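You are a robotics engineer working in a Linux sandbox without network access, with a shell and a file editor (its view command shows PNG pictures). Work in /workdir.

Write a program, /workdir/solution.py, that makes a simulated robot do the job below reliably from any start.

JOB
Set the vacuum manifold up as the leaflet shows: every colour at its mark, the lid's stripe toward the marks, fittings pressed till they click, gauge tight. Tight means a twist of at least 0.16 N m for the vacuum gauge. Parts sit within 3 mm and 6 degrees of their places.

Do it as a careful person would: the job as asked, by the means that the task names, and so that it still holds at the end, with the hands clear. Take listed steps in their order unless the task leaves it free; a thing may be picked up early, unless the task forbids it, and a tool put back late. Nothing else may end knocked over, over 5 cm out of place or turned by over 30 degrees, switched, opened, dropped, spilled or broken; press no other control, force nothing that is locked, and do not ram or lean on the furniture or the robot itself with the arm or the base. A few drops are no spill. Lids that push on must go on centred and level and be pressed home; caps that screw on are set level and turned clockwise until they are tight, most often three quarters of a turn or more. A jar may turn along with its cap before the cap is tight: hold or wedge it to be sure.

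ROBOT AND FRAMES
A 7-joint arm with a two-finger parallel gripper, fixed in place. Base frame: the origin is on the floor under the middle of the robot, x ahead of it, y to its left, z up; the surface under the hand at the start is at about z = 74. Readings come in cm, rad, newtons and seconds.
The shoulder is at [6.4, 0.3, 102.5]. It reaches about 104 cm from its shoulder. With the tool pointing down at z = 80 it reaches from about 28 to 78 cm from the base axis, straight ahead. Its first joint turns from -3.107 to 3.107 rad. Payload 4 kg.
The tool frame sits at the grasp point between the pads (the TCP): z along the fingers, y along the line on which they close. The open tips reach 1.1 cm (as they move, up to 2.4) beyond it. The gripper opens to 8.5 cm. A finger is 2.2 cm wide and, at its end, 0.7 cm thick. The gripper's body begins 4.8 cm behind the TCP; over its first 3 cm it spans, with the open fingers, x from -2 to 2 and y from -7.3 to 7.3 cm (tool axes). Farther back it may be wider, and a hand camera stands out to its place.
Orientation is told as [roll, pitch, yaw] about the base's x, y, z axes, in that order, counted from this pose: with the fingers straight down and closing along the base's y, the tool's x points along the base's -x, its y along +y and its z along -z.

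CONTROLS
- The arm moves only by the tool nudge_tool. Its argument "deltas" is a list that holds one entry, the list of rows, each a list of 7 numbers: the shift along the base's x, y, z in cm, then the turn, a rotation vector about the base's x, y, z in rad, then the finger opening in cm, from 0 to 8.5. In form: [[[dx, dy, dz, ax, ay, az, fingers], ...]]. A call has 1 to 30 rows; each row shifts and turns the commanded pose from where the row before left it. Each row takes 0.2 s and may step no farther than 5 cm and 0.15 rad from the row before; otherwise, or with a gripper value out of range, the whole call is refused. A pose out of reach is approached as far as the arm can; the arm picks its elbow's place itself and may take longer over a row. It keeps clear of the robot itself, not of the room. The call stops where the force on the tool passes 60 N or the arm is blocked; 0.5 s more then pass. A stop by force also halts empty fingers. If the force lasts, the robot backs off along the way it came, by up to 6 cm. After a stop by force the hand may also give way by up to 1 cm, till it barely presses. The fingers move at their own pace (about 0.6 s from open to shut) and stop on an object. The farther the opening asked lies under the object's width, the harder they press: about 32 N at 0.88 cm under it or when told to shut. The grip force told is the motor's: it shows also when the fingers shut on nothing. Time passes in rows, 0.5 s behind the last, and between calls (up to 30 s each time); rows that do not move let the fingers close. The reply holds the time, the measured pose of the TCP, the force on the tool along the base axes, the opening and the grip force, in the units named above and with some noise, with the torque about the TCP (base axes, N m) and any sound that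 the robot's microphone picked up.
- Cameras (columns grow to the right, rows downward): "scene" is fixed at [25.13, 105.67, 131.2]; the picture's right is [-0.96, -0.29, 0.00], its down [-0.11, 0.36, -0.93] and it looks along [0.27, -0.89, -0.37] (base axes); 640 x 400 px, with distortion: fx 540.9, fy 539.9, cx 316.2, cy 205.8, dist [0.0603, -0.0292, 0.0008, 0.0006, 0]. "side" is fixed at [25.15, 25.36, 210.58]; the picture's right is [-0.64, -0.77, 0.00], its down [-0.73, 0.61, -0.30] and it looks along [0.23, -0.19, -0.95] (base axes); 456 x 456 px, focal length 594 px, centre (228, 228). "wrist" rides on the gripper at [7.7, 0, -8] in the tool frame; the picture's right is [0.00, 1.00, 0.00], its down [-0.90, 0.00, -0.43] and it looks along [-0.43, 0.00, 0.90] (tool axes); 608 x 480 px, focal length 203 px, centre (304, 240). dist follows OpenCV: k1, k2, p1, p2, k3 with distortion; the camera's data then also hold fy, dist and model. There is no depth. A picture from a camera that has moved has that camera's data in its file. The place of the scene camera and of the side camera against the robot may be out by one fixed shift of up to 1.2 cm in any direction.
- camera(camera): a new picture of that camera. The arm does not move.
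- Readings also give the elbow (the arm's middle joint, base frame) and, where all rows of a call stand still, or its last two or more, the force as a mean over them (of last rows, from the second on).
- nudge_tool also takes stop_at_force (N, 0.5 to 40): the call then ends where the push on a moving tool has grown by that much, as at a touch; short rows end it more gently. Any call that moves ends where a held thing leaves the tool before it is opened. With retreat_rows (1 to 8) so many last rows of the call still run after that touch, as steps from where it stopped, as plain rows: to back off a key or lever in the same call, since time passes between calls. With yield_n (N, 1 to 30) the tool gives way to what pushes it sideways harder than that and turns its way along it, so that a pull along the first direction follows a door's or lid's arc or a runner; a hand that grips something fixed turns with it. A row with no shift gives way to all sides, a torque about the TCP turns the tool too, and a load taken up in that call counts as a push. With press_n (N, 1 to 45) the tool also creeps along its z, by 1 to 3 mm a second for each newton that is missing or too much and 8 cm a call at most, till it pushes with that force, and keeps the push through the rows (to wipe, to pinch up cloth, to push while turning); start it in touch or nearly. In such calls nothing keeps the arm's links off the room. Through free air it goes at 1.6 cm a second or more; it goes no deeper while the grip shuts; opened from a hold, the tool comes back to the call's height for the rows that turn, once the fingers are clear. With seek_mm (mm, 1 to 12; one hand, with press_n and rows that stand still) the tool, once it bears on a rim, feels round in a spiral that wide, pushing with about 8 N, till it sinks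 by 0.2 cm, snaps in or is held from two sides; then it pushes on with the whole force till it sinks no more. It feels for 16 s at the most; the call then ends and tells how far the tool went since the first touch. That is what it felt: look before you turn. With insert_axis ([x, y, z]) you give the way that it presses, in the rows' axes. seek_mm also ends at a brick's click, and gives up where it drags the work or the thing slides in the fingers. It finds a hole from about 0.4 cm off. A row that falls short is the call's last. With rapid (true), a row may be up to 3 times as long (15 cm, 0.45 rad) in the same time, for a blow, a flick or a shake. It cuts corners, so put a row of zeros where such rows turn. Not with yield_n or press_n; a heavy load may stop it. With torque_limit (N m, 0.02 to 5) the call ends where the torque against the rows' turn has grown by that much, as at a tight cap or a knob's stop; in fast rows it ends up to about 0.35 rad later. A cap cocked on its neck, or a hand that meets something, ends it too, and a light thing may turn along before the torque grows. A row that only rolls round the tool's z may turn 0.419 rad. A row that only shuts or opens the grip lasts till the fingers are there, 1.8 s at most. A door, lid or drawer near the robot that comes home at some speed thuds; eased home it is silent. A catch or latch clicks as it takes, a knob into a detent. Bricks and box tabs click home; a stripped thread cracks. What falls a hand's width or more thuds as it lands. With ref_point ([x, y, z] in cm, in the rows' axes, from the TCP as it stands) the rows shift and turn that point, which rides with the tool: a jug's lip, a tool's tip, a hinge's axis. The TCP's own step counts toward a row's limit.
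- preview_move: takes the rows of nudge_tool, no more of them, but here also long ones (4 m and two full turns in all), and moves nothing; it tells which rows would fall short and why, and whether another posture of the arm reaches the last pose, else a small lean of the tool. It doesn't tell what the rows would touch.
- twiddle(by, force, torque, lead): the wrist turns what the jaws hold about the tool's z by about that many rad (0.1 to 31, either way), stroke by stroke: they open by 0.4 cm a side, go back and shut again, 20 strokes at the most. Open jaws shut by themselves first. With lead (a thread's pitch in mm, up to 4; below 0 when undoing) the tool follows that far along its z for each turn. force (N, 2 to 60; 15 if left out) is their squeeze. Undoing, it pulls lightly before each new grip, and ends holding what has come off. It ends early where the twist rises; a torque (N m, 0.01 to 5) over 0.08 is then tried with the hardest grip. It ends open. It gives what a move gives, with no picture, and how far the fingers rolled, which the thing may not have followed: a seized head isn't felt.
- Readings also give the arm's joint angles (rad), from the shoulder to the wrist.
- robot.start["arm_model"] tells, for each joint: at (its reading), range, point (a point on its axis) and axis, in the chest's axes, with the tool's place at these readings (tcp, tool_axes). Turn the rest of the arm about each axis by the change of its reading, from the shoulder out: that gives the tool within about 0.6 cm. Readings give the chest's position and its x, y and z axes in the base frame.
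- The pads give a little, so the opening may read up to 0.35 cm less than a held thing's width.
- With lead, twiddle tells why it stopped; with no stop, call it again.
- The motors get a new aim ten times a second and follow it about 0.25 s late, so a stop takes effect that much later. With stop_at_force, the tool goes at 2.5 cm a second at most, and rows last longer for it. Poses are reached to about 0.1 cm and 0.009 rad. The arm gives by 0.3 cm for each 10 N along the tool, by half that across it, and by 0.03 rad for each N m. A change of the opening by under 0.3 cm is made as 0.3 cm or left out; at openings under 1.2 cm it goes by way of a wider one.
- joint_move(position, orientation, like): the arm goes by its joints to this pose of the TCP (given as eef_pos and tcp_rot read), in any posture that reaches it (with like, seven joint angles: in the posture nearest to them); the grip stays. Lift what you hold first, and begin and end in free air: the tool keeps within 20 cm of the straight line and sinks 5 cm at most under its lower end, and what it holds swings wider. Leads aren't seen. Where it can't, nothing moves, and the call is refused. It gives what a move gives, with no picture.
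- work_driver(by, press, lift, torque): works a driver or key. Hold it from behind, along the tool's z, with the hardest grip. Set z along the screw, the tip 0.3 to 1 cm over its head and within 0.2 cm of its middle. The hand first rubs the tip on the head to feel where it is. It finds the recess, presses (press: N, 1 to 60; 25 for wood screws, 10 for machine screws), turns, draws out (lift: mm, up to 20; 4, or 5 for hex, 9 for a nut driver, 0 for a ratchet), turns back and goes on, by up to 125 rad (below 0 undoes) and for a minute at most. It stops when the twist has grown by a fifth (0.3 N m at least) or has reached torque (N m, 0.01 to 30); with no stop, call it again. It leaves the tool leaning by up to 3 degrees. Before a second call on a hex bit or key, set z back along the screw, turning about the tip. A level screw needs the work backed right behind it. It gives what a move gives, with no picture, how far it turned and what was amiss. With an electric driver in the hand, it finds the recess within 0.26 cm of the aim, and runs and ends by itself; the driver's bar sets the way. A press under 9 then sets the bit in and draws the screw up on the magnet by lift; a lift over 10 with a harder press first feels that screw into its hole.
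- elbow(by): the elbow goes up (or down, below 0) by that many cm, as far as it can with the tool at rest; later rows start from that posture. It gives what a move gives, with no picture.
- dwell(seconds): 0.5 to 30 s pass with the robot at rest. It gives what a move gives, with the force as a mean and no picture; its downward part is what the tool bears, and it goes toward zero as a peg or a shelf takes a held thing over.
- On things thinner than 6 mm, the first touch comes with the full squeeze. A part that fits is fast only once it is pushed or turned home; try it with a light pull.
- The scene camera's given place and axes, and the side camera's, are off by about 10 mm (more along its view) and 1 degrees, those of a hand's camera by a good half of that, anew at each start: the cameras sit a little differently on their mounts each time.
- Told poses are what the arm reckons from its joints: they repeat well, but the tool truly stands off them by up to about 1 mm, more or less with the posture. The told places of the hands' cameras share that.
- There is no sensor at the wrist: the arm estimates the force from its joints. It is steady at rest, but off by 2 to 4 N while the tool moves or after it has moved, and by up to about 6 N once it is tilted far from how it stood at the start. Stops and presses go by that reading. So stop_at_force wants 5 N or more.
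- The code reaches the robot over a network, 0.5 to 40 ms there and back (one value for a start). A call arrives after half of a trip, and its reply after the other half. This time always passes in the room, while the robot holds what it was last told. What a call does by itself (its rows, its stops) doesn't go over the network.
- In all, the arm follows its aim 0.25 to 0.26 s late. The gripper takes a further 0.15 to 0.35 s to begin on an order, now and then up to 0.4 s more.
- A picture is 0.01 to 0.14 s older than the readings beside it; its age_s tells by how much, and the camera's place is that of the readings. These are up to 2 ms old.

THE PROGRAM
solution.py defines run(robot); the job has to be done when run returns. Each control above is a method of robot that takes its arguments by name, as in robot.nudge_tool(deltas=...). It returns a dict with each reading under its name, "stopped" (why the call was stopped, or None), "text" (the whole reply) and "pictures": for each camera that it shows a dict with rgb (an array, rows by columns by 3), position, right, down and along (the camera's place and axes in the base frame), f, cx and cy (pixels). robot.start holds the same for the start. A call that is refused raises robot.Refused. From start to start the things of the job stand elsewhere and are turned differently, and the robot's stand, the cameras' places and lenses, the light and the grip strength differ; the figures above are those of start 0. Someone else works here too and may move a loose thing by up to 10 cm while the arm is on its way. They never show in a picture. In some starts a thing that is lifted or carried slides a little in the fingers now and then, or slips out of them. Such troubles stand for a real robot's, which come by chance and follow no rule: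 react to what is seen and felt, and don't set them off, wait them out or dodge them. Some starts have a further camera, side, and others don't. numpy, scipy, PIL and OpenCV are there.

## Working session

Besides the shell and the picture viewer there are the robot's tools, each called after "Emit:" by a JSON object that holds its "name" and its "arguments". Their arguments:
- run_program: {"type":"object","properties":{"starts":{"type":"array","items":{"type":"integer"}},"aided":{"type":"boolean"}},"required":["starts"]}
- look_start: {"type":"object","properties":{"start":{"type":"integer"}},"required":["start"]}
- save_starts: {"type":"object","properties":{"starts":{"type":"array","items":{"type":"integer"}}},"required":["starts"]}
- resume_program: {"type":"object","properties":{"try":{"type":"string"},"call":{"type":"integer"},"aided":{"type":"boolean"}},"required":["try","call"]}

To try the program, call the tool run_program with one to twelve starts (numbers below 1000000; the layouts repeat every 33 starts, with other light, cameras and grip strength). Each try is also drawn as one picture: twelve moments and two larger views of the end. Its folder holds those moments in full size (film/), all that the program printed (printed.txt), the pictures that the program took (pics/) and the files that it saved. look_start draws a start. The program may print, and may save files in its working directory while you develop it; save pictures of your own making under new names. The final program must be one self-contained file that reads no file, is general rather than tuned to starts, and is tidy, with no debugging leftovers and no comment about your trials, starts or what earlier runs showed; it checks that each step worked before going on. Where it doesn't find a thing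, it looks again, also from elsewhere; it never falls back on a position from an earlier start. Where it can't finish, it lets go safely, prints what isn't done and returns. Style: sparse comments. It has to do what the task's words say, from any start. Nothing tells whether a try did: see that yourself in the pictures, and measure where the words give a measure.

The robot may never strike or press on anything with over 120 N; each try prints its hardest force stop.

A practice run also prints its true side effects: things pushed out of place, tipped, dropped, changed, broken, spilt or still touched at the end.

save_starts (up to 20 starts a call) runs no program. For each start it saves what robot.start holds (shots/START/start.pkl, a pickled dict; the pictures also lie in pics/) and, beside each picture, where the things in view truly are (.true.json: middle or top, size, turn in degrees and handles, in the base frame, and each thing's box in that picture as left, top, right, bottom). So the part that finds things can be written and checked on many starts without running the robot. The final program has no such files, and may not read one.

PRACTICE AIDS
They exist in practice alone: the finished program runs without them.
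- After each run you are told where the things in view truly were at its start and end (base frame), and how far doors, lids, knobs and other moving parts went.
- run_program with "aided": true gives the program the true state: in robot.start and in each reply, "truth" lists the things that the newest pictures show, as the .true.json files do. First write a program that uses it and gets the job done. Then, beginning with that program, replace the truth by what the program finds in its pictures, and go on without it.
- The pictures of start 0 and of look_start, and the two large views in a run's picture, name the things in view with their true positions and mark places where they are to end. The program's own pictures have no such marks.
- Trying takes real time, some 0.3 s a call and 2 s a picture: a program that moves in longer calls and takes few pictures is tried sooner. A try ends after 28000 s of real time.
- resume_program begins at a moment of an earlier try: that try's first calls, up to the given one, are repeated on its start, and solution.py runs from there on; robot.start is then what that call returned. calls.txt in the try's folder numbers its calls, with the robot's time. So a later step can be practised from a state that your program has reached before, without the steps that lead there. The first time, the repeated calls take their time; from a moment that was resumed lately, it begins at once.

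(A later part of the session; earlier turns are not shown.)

```bash
cd /workdir; cat src/f_find.py
```

```text
# ---------------------------------------------------------------- finding things

def blobs(view, kind, least=6):
    """Picture centres and areas of the patches of one kind of surface."""
    mask = ((view.share(kind) > 127) & (view.free > 0)).astype(np.uint8)
    _, _, stats, centres = cv2.connectedComponentsWithStats(mask)
    keep = np.nonzero(stats[1:, 4] >= least)[0] + 1
    return centres[keep], stats[keep, 4]


def find_tank(views):
    guesses = []
    for view in views:
        spots = {c: view.on_plane(blobs(view, c)[0], TABLE + MARK_Z) for c in COLOURS}
        x = dict(zip(ORDER, PLACES))
        for a, b in combinations(COLOURS, 2):
            for p in spots[a]:
                for q in spots[b][np.abs(np.linalg.norm(spots[b] - p, axis=1) / (x[b] - x[a]) - 1) < 0.12]:
                    pose = flat((p + q) / 2, heading(q - p)) * Pose((-(x[a] + x[b]) / 2, -MARK_Y, -MARK_Z))
                    miss = [np.linalg.norm(spots[c] - pose((x[c], MARK_Y, MARK_Z)), axis=1).min(initial=1.0) for c in COLOURS]
                    guesses.append((sum(miss), pose, view))
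    fits = [fit_flat(MARKS, pose, [view], reaches=(5, 3, 2)) for _, pose, view in sorted(guesses, key=lambda g: g[0])[:6]]
    best = max(fits, key=lambda f: f.score * min(f.count, 100), default=None)
    return best.pose if best and best.score > 0.35 else None


def calibrate(lens, tank, views):
    """Refines the camera's place on the tool, and the tank's pose, from views of the marks. Gives that pose, and whether the views agree."""
    for _ in range(3):
        seen = []
        for view in views:
            own = fit_flat(MARKS, tank, [view], rise=0.5, spin=0.05, reaches=(12, 8, 5, 3, 2))
            points, uv, normal, owner = outline(MARKS, own.pose, view)
            if own.score > 0.4 and len(uv) > 40:
                offset, strength = find_edges(MARKS, view, uv, normal, owner, 2.5)
                k = strength > 0.5
                seen.append((view, points[k], (uv + normal * offset[:, None])[k], normal[k], np.c_[PLACES[owner[k]], np.full((k.sum(), 2), (MARK_Y, MARK_Z))]))

        def solve(x):
            return MOUNT * Pose(x[:3], turn(x[3:6])), tank.moved(np.r_[x[6:9], 0, 0, x[9]])

        def misses(x):
            mount, pose = solve(x)
            out = [x[:3] / 0.6, x[3:6] / 0.01, x[10:] / 0.05, [(pose.p[2] - TABLE) / 0.02]]
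            for view, points, uv, normal, middle in seen:
                points = middle + (points - middle) * (1 + x[10], 1 + x[11], 1)
                out.append(((view.project(pose(points), view.tool * mount)[0] - uv) * normal).sum(1))
            return out

        result = least_squares(lambda x: np.concatenate(misses(x)), np.zeros(12), loss="soft_l1", f_scale=0.5)
        errors = [np.abs(miss).mean() for miss in misses(result.x)[4:]]
        lens.mount, tank = solve(result.x)
        for view in views:
            view.draw_gripper()
    log('calibrated', len(seen), 'mad %.2f' % np.median(np.abs(result.fun)), tank.p, lens.mount.p, np.array(errors))  #DBG
    return tank + (TABLE - tank.p[2]) * Z, len(seen) > max(2, len(views) - 2) and max(errors) < 0.9


def consensus(views, kind, points, blur=0.0, least=1, blockers=()):
    """How well the views that see each point agree on a kind of surface there; nan where too few see it."""
    total, count = np.zeros(points.shape[:-1]), np.zeros(points.shape[:-1])
    for view in views:
        image = view.share(kind)
        if blur:
            image = cv2.GaussianBlur(image, (0, 0), blur * view.f / max(view.eye.p[2] - TABLE - 2, 8))
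        seen = view.sees(points, blockers)
        total += look_up(image, view.project(points)[0]) * seen / 255
        count += seen
    return np.where(count >= least, total / np.maximum(count, 1), np.nan)


class Ground:
    """The table top as the views show it: how far it extends, and where it is bare."""

    def __init__(self, views):
        cells = lattice(np.arange(20.0, 112), np.arange(-90.0, 85), [TABLE])[:, :, 0]
        bare = (np.nan_to_num(consensus(views, "table", cells)) > 0.55).astype(np.uint8)
        _, labels, stats, _ = cv2.connectedComponentsWithStats(cv2.morphologyEx(bare, cv2.MORPH_OPEN, np.ones((3, 3), np.uint8)))
        self.bare = cells[(labels > 0) & (stats[labels, 4] > 0.1 * stats[1:, 4].max())]
        self.edges = ConvexHull(self.bare[:, :2]).equations

    def margin(self, points):
        return -(points[..., :2] @ self.edges[:, :2].T + self.edges[:, 2]).max(-1)


def sweep(thing, views, area, ground, blockers=()):
    """The best few places for a large flat thing within an area (x0, x1, y0, y1)."""
    cells = lattice(np.arange(area[0] - 14, area[1] + 14, 0.5), np.arange(area[2] - 14, area[3] + 14, 0.5), [TABLE])[:, :, 0]
    on_table = ground.margin(cells) > -1.5
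    maps = {(kind, z): np.where(on_table, np.nan_to_num(consensus(views, kind, cells + z * Z, blockers=blockers), nan=0.25), kind == "table").astype(np.float32)
            for kind, z in {probe[:2] for probe in thing.probes}}
    best = []
    for yaw in deg(np.arange(-thing.facing, thing.facing, 5)):
        score = 0
        for kind, z, weight, points in thing.probes:
            offsets = np.round(points @ turn(Z * yaw)[:2, :2].T * 2).astype(int)
            r = np.abs(offsets).max()
            kernel = np.zeros((2 * r + 1, 2 * r + 1), np.float32)
            np.add.at(kernel, tuple((offsets + r).T), weight / len(points))
            score = score + cv2.filter2D(maps[kind, z], -1, kernel, borderType=cv2.BORDER_CONSTANT)
        score = np.where(on_table & (cells[..., 0] > area[0]), score, -9)
        at = np.unravel_index(score.argmax(), score.shape)
        best.append((score[at], flat(cells[at] + thing.floor * Z, yaw)))
    return [pose for _, pose in sorted(best, key=lambda b: -b[0])[:6]]


def unexplained(view, kind, solids, ground):
    """The view's patches of one kind, without the room beyond the table and without the given solids."""
    rows, columns = view.free.shape
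    pixels = lattice(np.arange(1.5, rows, 4), np.arange(1.5, columns, 4))[..., ::-1]
    mask = cv2.resize(((ground.margin(view.on_plane(pixels, TABLE)) > 0) | (kind in HUES)).astype(np.uint8), (columns, rows))
    for solid in solids:
        uv, depth = view.project(solid.pose(corners(-solid.half - 0.25, solid.half + 0.25)))
        if depth.max() > 1:
            cv2.fillConvexPoly(mask, cv2.convexHull(np.clip(uv, -3e4, 3e4).astype(np.int32)), 0)
    rest = copy(view)
    rest.free = view.free * mask
    rest.maps = {kind: view.share(kind) * rest.free}
    return rest


def seeds(views, kind, area, ground, taken, blockers, blur, count):
    """Points in space where the views agree on a patch of one kind of surface."""
    step, height = (0.6, 9.5 if kind in HUES else 6.5) if area[3] - area[2] > 45 else (0.45, 21)
    points = lattice(np.arange(area[0], area[1], step), np.arange(area[2], area[3], step), TABLE + np.arange(0.6, height, step)).reshape(-1, 3)
    points = points[(ground.margin(points) > -1.5) & (np.hypot(points[:, 0], points[:, 1]) < REACH)]
    points = points[np.nan_to_num(consensus(views, kind, points, blur, 2)) > 0.12]
    for solid in taken:
        points = points[solid.distance(points) > 0.15]
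    score = np.nan_to_num(consensus(views, kind, points, blur, 2, blockers))
    if kind not in HUES:
        score -= np.nan_to_num(consensus(views, kind, points, 3 * blur, 2, blockers)) * 0.7
    score *= 1 - 1 / np.maximum(sum(view.sees(points, blockers) for view in views), 1)
    out = []
    while len(out) < count and score.max(initial=0) > 0.08:
        out.append(points[score.argmax()])
        score[np.linalg.norm((points - out[-1]) * (1, 1, 0.5), axis=1) < 1.2 + blur] = 0
    return out


def best_views(views, point, blockers=(), count=3):
    """The nearest views that see a point."""
    views = sorted((v for v in views if v.sees(point[None], blockers)[0]), key=lambda v: np.linalg.norm(v.eye.p - point))
    return views[:count]


def in_the_way(blockers, views, point, radius):
    around = point + np.r_[corners([-radius] * 3, [radius] * 3) * 0.7, np.eye(3) * radius, -np.eye(3) * radius, [(0, 0, 0)]]
    return [box for box in blockers if any(box.hides(around, view.eye.p).any() for view in views) or box.distance(point) < radius]


def fit_lying(thing, pose, views, shift=0.6, **more):
    middle = pose(thing.pivot)
    return fit(thing.model, lambda x: flat(middle + (*x[:2], 0), x[2]) * Pose(-middle) * pose * flat((0, 0, 0), x[3]), [shift, shift, 0.3, thing.spin], views, **more)


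def refine(thing, pose, views, blockers=(), reaches=(4, 3, 2, 1.5)):
    if isinstance(thing, (PartsTray, LidTray, Tank)):
        return fit_flat(thing.model, pose, views, reaches=reaches, blockers=blockers)

    def fitted(start, steps, **more):
        return fit_free(thing.model, start, views, thing.pivot, spin=thing.spin, reaches=steps, blockers=blockers, **more)

    result = fitted(pose, reaches)
    if len(reaches) < 3:
        return result
    loose = dict(shift=1e-3, play=1.5) if thing.keys else {}
    if thing.keys:
        result = fitted(result.pose, (3, 2, 1.5), **loose)
    if between(result.pose.R[:, 2], Z) < 0.06:
        plumb = thing.plumb(result.pose)
        floors = [z for z in (TABLE, TABLE + TRAY_TOP) if abs(plumb.p[2] - z) < 0.35 and not thing.keys]
        if floors:
            plumb = fit_flat(thing.model, plumb + (floors[0] - plumb.p[2]) * Z, views, rise=0.02, reaches=reaches[-3:], blockers=blockers)
        else:
            plumb = fitted(plumb, reaches[-3:], tilt=1e-4, **loose)
        result = plumb if plumb.score > 0.87 * result.score else result
    elif thing.keys and abs(result.pose.R[2, 2]) < 0.55:
        middle = result.pose(thing.pivot)
        laid = thing.laid(result.pose, TABLE + TRAY_TOP * (middle[2] > TABLE + thing.radius + 0.6))
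        if abs(laid(thing.pivot)[2] - middle[2]) < 0.5:
            lying = fit_lying(thing, laid, views, reaches=(5, 3, 2), blockers=blockers)
            lying = fit_lying(thing, lying.pose, views, 1e-3, reaches=(3, 2, 1.5), blockers=blockers, play=1.5)
            result = lying if lying.score > (0.88 + 0.25 * between(laid.R[:, 2], result.pose.R[:, 2])) * result.score else result
    if thing.keys:
        result.like = likeness(thing, result.pose.p[None], result.pose.R[None, :, 2], views, blockers, 0.05)[0]  #DBG
        result.score = np.sqrt(result.edges * ramp(likeness(thing, result.pose.p[None], result.pose.R[None, :, 2], views, blockers, 0.05)[0], 0.6, 0.95))
    return result


def along_row(thing, result, views, blockers=()):
    """A fit of the lid or rack, or a better one a few holes farther along."""
    others = [refine(thing, result.pose * Pose((3.3 * k, 0, 0)), views, blockers, (5, 3, 2, 1.5)) for k in (-2, -1, 1, 2)]
    return max([result] + others, key=merit)


def merit(result):
    return result.score * min(1, result.count / 50) if result.pose.p[2] > TABLE - 1 else 0


def likeness(thing, origins, axes, views, blockers, doubt=1.0):
    """For many poses of a round thing, how well its colours are seen on it and are absent beside it."""
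    total, weight = np.zeros(len(origins)), 1e-6
    for view in views:
        ray = view.eye.p - origins - thing.pivot[2] * axes
        side = np.cross(axes, ray)
        angle = np.round(np.arctan2(np.linalg.norm(side, axis=1), (axes * ray).sum(1)) / SIGHT_ANGLES[1]).astype(int)
        side /= np.linalg.norm(side, axis=1, keepdims=True) + 1e-9
        frames = np.stack([np.cross(side, axes), side, axes], 1)
        for kind, wanted, local, weights in thing.samples:
            points = origins[:, None] + local @ frames
            seen = view.sees(points, blockers) * weights[angle]
            share = view.match(kind, view.project(points)[0])
            unseen = doubt * (weights[angle] - seen + 0.15 * weights.max(0)).sum(1)
            total = total + (seen * np.where(wanted, share, 1 - share)).sum(1) + 0.62 * unseen
            weight = weight + seen.sum(1) + unseen
    return total / weight


def guess_at(thing, seed, key, views, blockers):
    """Likely poses of a round thing that has its point `key` near the seed, with their likeness."""
    axes = np.array([level(yaw) * np.cos(deg(pitch)) + Z * np.sin(deg(pitch)) for pitch in thing.pitches
                     for yaw in np.arange(0, 2 * PI, PI / 12 if abs(pitch) < 90 else 7)])
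    middles = np.tile(seed, (len(axes), 1))
    rng = np.random.default_rng(0)
    for spread, keep, brood in ((1.0, 16, 12), (0.7, 10, 30), (0.35, 6, 30)):
        middles, axes = np.repeat(middles, brood, 0), np.repeat(axes, brood, 0)
        shake = rng.normal(size=(2, len(axes), 3)) * spread * (np.arange(len(axes)) % brood > 0)[:, None]
        middles, axes = middles + 0.3 * shake[0], axes + 0.12 * shake[1]
        axes /= np.linalg.norm(axes, axis=1, keepdims=True)
        origins = middles - key[2] * axes
        score = likeness(thing, origins, axes, views, blockers) - (np.minimum(origins[:, 2], middles[:, 2] - thing.radius / 2) < TABLE - 0.2)
        chosen = []
        while len(chosen) < keep:
            chosen.append((score.max(), score.argmax()))
            score = np.where(axes @ axes[chosen[-1][1]] > np.cos(0.3), score - 1, score)
        middles, axes = middles[[k for _, k in chosen]], axes[[k for _, k in chosen]]
    guesses = [(s, Pose(m - key[2] * a, align(Z, a + 1e-6 * X))) for (s, _), m, a in zip(chosen, middles, axes)]
    standing = [(s, pose) for s, pose in guesses[3:] if pose.R[2, 2] > 0.95 and s > guesses[0][0] - 0.06]
    return [(s, pose) for s, pose in guesses[:3] if s > guesses[0][0] - 0.04] + standing[:1]


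def fit_at(thing, seed, key, views, blockers, poses=None):
    """The best fit of a small thing that has its point `key` near the seed."""
    views = best_views(views, seed + 0.4 * Z, blockers, 4)
    if len(views) < 2:
        return Fit(Pose(), 0, 0)
    blockers = in_the_way(blockers, views, seed, thing.length * 0.7)
    poses = poses or [pose for _, pose in guess_at(thing, seed, key, views, blockers)]
    rolls = [Pose(R=turn(Z * a)) for a in np.arange(0, 6.2, PI / 3 if thing.spin > 0.1 else 7)]
    rough = [refine(thing, pose * roll, views[:3], blockers, (5, 3)) for pose in poses for roll in rolls]
    return max((refine(thing, f.pose, views[:3], blockers, (4, 3, 2, 1.5)) for f in sorted(rough, key=merit)[-2:]), key=merit)


def match_wing(thing, view, place):
    """The pose of a standing stopcock that is seen from close above, by the outline of its coloured body and wing."""
    middle = place + thing.pivot
    centre = view.project(middle)[0]
    rgb, free, share = (cv2.warpAffine(image, np.c_[4 * np.eye(2), 128 - 4 * centre], (256, 256), flags=cv2.INTER_CUBIC)
                        for image in (view.rgb, view.free.astype(np.float32), view.share(thing.colour)))
    grey = rgb.mean(2, keepdims=True)
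    chroma = (rgb - grey) / (grey + 0.05)
    chroma -= np.median(chroma, (0, 1))
    tint = np.average(chroma[88:-88, 88:-88].reshape(-1, 3), 0, share[88:-88, 88:-88].ravel() + 1e-3)
    image = np.clip((chroma @ tint - np.linalg.norm(np.cross(chroma, tint), axis=2)) / (tint @ tint), 0, 1).astype(np.float32)

    def match(yaw):
        drawing = np.zeros((192, 192), np.float32)
        for shape in (thing.model[k] for k in (1, 3, 2)):
            uv = (view.project(flat(place, yaw)(shape.points))[0] - centre) * 4 + 96
            cv2.fillConvexPoly(drawing, cv2.convexHull(np.int32(np.round(uv * 16))), float(shape.kind == thing.colour), shift=4)
        drawing = cv2.GaussianBlur(drawing, (0, 0), 3.5) * free[32:-32, 32:-32]
        _, score, _, at = cv2.minMaxLoc(cv2.matchTemplate(image, drawing, cv2.TM_CCOEFF_NORMED))
        return score, yaw, *at

    rough = max(map(match, deg(np.arange(0, 360, 10))))[1]
    fine = np.array([match(rough + a) for a in deg(np.arange(-10, 11))])
    score, yaw, *at = np.average(fine, 0, np.exp((fine[:, 0] - fine[:, 0].max()) / 0.002))
    return Fit(flat(view.on_plane(centre + (np.array(at) - 32) / 4, middle[2]) - thing.pivot, yaw), score, 100)


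def band_vote(tube, pose, views):
    """How clearly the best side views show a standing tube's colour at this pose."""
    votes = [0.0]
    for view in views:
        ray = unit(pose.inv()(view.eye.p) - tube.pivot)
        points = pose([0.75 * level(heading(ray) + a) + z * Z for a in (-0.7, 0, 0.7) for z in (5.5, 6.2, 6.9)])
        if ray[2] < 0.97 and view.sees(points).all():
            votes.append(float(view.match(tube.colour, view.project(points)[0]).mean()))
    return np.mean(sorted(votes)[-max(2, len(votes) // 2):])


class Port:
    """Where a narrow hole in a round boss may lie, judged by taps that bear on its rim, sink into it or slide off its outer edge."""

    spots = lattice(*[np.linspace(-1.2, 1.2, 61)] * 2, [0])[:, :, 0]

    def __init__(self, sight):
        self.expected = (4 + (self.spots @ sight / 0.14) ** 2 + (self.spots @ np.cross(Z, sight) / 0.09) ** 2) ** -3
        self.touches, self.testing = [], False

    def sinks(self, point):
        """For each place of the hole, the chances that a tap at the point sinks into it, and beside its boss."""
        distance = np.linalg.norm((self.spots - point)[..., :2], axis=2)
        return 0.95 * ramp(distance, 0.16, 0.03), 0.95 * ramp(distance, 0.58, 0.76)

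    def next_tap(self, touch):
        """The best point for the next tap, or None if this touch is in the hole."""
        def spread(chance, kernel):
            return cv2.filter2D(chance, -1, kernel - kernel[0, 0], borderType=cv2.BORDER_CONSTANT) + kernel[0, 0]

        def entropy(p):
            return -p * np.log(p) - (1 - p) * np.log(1 - p)

        def best(value):
            return self.spots.reshape(-1, 3)[value.argmax()]

        self.touches.append(touch)
        rim, chance = np.median([t[2] for t in self.touches if t[2] > LUER - 0.22] or [LUER - 0.15]), self.expected
        for touch in self.touches:
            (inside, outside), sunk = self.sinks(touch), touch[2] < rim - 0.33
            chance = chance * (0.01 + inside + outside if sunk else 0.99 - inside - outside)
            chance /= chance.sum()
        odds = sunk * (touch[2] > -0.33) * (chance * inside).sum() / (chance * outside).sum()
        if odds > 30:
            return None
        hit, fall = self.sinks(0)
        self.testing = odds > 1 and not self.testing
        if self.testing:
            return touch + 0.3 * unit((touch - best(spread(chance * outside, hit))) * (1, 1, 0))
        if len(self.touches) < 5 or spread(chance, hit).max() > 0.3:
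            return best(spread(chance, hit))
        return best(entropy(spread(chance, 0.02 + hit + fall)) - spread(chance, entropy(0.02 + hit + fall)))


class Target:
    """Poses to set a thing at, the height to come in at, and how far short of them it may be let go."""

    def __init__(self, poses, above=4.0, spare=0.0):
        self.poses, self.above, self.spare = poses, above, spare


class Seat:
    """A place on a parent thing: the point where a thing's origin ends, and how deep it sinks to get there."""

    def __init__(self, parent, point, depth, yaws=deg(np.arange(0, 360, 15)), spare=0.0):
        self.parent, self.point, self.depth, self.yaws, self.spare = parent, point, depth, yaws, spare
        self.seen = Pose()  # the parent as seen from just over the seat, in its own frame

    @property
    def ready(self):
        return self.parent.done or not self.parent.seat

    @property
    def pose(self):
        parent = self.parent.pose * self.seen
        return flat(parent(self.point), parent.yaw)

    def target(self):
        return Target([self.pose * flat((0, 0, 0), yaw) for yaw in self.yaws], self.depth + 1.6, self.spare)

    def holds(self, thing, pose):
        if not self.ready:
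            return False
        off = pose(thing.pivot) - self.pose(thing.pivot)
        turned = len(self.yaws) < 3 and np.abs(wrap(pose.yaw - self.pose.yaw - np.array(self.yaws))).min() > 0.06
        return pose.R[2, 2] > 0.93 and np.hypot(*off[:2]) < 0.5 and -0.9 < off[2] < 0.45 and not turned


class Scene:
    """All the things of the job and where they were last seen."""

    def __init__(self):
        self.tank, self.leaflet, self.parts_tray, self.lid_tray = Tank("tank"), Leaflet("leaflet"), PartsTray("parts tray"), LidTray("lid tray")
        self.gauge, self.rack, self.lid, self.plug = Gauge("gauge"), Rack("rack"), Lid("lid"), Plug("plug")
        self.tubes, self.stopcocks, self.columns = ([kind(c) for c in COLOURS] for kind in (Tube, Stopcock, Column))
        self.things = [self.tank, self.leaflet, self.parts_tray, self.lid, self.rack, self.lid_tray, self.gauge, *self.tubes, *self.columns, *self.stopcocks, self.plug]
        self.ground = None
        x = dict(zip(ORDER, PLACES))
        self.gauge.seat = Seat(self.tank, GAUGE_PORT - 0.5 * Z, 0.5)
        self.rack.seat = Seat(self.tank, (0, 0, TANK_FLOOR), RIM_Z - TANK_FLOOR, (0, PI))
        self.lid.seat = Seat(self.tank, (0, 0, RIM_Z - LIP), LIP, (0,))
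        for tube in self.tubes:
            tube.seat = Seat(self.rack, (x[tube.colour], 0, 0.35), RACK_TOP - 0.35, spare=1.6)
        for fitting in self.stopcocks + [self.plug]:
            fitting.seat = Seat(self.lid, (x[fitting.colour], 0, PORT_TOP - LUER), LUER)
        for column, stopcock in zip(self.columns, self.stopcocks):
            column.seat = Seat(stopcock, (0, 0, stopcock.length - LUER), LUER)
        self.steps = [[self.gauge], [self.rack], self.tubes, [self.lid], self.stopcocks + [self.plug], self.columns]

    @property
    def lying(self):
        return [t for t in self.things if t.keys and t.pose and not t.upright]

    def solids(self, *without):
        return [solid for t in self.things if (t.pose or t.last) and t not in without for solid in t.solids(t.pose or t.last)]

    def blockers(self, *without):
        return [solid for t in self.things if t.pose and t not in without for solid in t.opaque(t.pose)]

    def obstacles(self, *without):
        return Obstacles(self.solids(*without))

    def place(self, thing, pose):
        """Gives a thing a new pose; what is mounted on it goes along."""
        for other in self.things:
            if other.rides_on(thing) and other is not thing:
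                other.pose = pose * (thing.pose.inv() * other.pose)
        thing.pose = pose

    def refit(self, thing, views, reaches=(4, 3, 2, 1.5)):
        blockers = in_the_way(self.blockers(thing), views, thing.centre, thing.length * 0.7) if thing.keys else self.blockers(thing)
        return refine(thing, thing.pose, views, blockers, reaches)

    def credible(self, thing, result, without=(), keen=0.0):
        """Whether a fit is good, and for a small thing: whether it rests on something without sinking into it."""
        placed = (thing.keys or thing is self.lid) and thing.seat.holds(thing, result.pose) or thing in self.columns and self.slotted(thing, result.pose)
        good = merit(result) > thing.least - max(keen, 0.12 * bool(placed))
        if not good or not thing.keys:
            return good
        others = self.obstacles(thing, *without)
        axis = result.pose(np.outer(np.linspace(0, 1, 11), Z) * thing.length)
        return others.gap(axis[6:10]) > 0.3 and others.gap(axis, 4) < thing.radius + 0.8

    def search(self, things, views, area, keen=0.0):
        """Looks for things within an area (x0, x1, y0, y1). Sets the poses of those it finds, and gives the others."""
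        missing = list(things)

        def take(thing, result):
            if thing in missing and self.credible(thing, result, missing, keen):
                thing.pose, thing.merit = result.pose, merit(result)
                missing.remove(thing)

        for thing in [t for t in things if not t.keys]:
            covers = [s for t in (self.lid, self.rack) if t.pose and t not in missing and thing is self.lid_tray for s in t.opaque(t.pose)]
            poses = sweep(thing, views, area, self.ground, covers) + ([thing.seat.pose] if thing.seat else [])
            fits = [refine(thing, pose, best_views(views, pose.p, count=4), covers, (8, 6, 4, 3, 2)) for pose in poses] if thing.model else [Fit(poses[0], 1, 100)]
            best = max(fits, key=merit)
            take(thing, along_row(thing, best, best_views(views, best.pose.p, count=4)) if thing in (self.lid, self.rack) else best)
        votes = [(band_vote(tube, slot, views), tube, slot) for tube in missing if tube in self.tubes for slot in self.slots(tube)]
        for vote, tube, slot in sorted(votes, key=lambda v: -v[0]):
            take(tube, Fit(slot, vote, 100))
        for kind, key_of in self.keyed(missing):
            wanted = [t for t in key_of if t in missing]
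            taken, blockers = self.solids(*missing), self.blockers(*missing)
            if not wanted:
                continue
            alike = self.tank.flats(kind) + (blockers if kind not in HUES else [
                s for t in self.things if t.pose and t not in missing and (t.colour == kind or t is self.leaflet) for s in t.solids(t.pose)])
            rest = [unexplained(view, kind, alike, self.ground) for view in views]
            spots = seeds(rest, kind, area, self.ground, taken, blockers, 0.5 * min(t.radius for t in wanted), 2 + len(wanted))
            fits = [[fit_at(t, seed, key_of[t], views, blockers) for seed in spots] +
                    [fit_at(t, pose(t.pivot), t.pivot, views, blockers, [pose]) for pose in self.expected(t, views, blockers)] for t in wanted]
            print("FITS", kind, [[(np.round(f.pose(t.pivot)).astype(int).tolist(), "%.2f %.2f %.2f" % (f.edges, f.like, merit(f))) for f in row if merit(f) > 0.3] for t, row in zip(wanted, fits)]) if "VERBOSE" in globals() else 0  #DBG
            choices = [[(t, f) for f in row if self.credible(t, f, missing, keen)] + [None] for t, row in zip(wanted, fits)]
            sets = [[c for c in choice if c] for choice in product(*choices)]
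            apart = [s for s in sets if all(np.linalg.norm(f.pose(key_of[t]) - g.pose(key_of[u])) > 1.2 for (t, f), (u, g) in combinations(s, 2))]
            for thing, result in max(apart, key=lambda s: sum(merit(f) - 0.25 + 0.08 * t.stays(f.pose) for t, f in s)):
                take(thing, result)
        return missing

    def slots(self, thing):
        """The poses in which a small thing can stand in the holes of its tray."""
        tray = self.lid_tray if thing in (self.plug, self.gauge) else self.parts_tray
        return [tray.pose * Pose(point) for point in thing.slots if tray.pose]

    def slotted(self, thing, pose):
        return pose.R[2, 2] > 0.97 and any(np.linalg.norm(pose(thing.pivot) - slot(thing.pivot)) < 0.5 for slot in self.slots(thing))

    def expected(self, thing, views, blockers):
        """Those of a small thing's usual places at which the views show something like it."""
        poses = self.slots(thing) + [pose for pose in (thing.pose or thing.last, thing.seat.ready and thing.seat.pose) if pose]
        scores = [likeness(thing, pose.p[None], pose.R[None, :, 2], best_views(views, pose(thing.pivot), blockers), blockers, 0.05)[0] for pose in poses]
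        return [pose for pose, score in zip(poses, scores) if score > 0.63 or score > 0.48 and score >= sorted(scores)[-2:][0]]

    def keyed(self, things):
        """The small things in groups that share a kind of surface to look for."""
        groups = {}
        for thing in things:
            for kind, key in thing.keys:
                groups.setdefault((kind, thing is self.gauge), {})[thing] = key
        return [(kind, group) for (kind, _), group in groups.items()]
```

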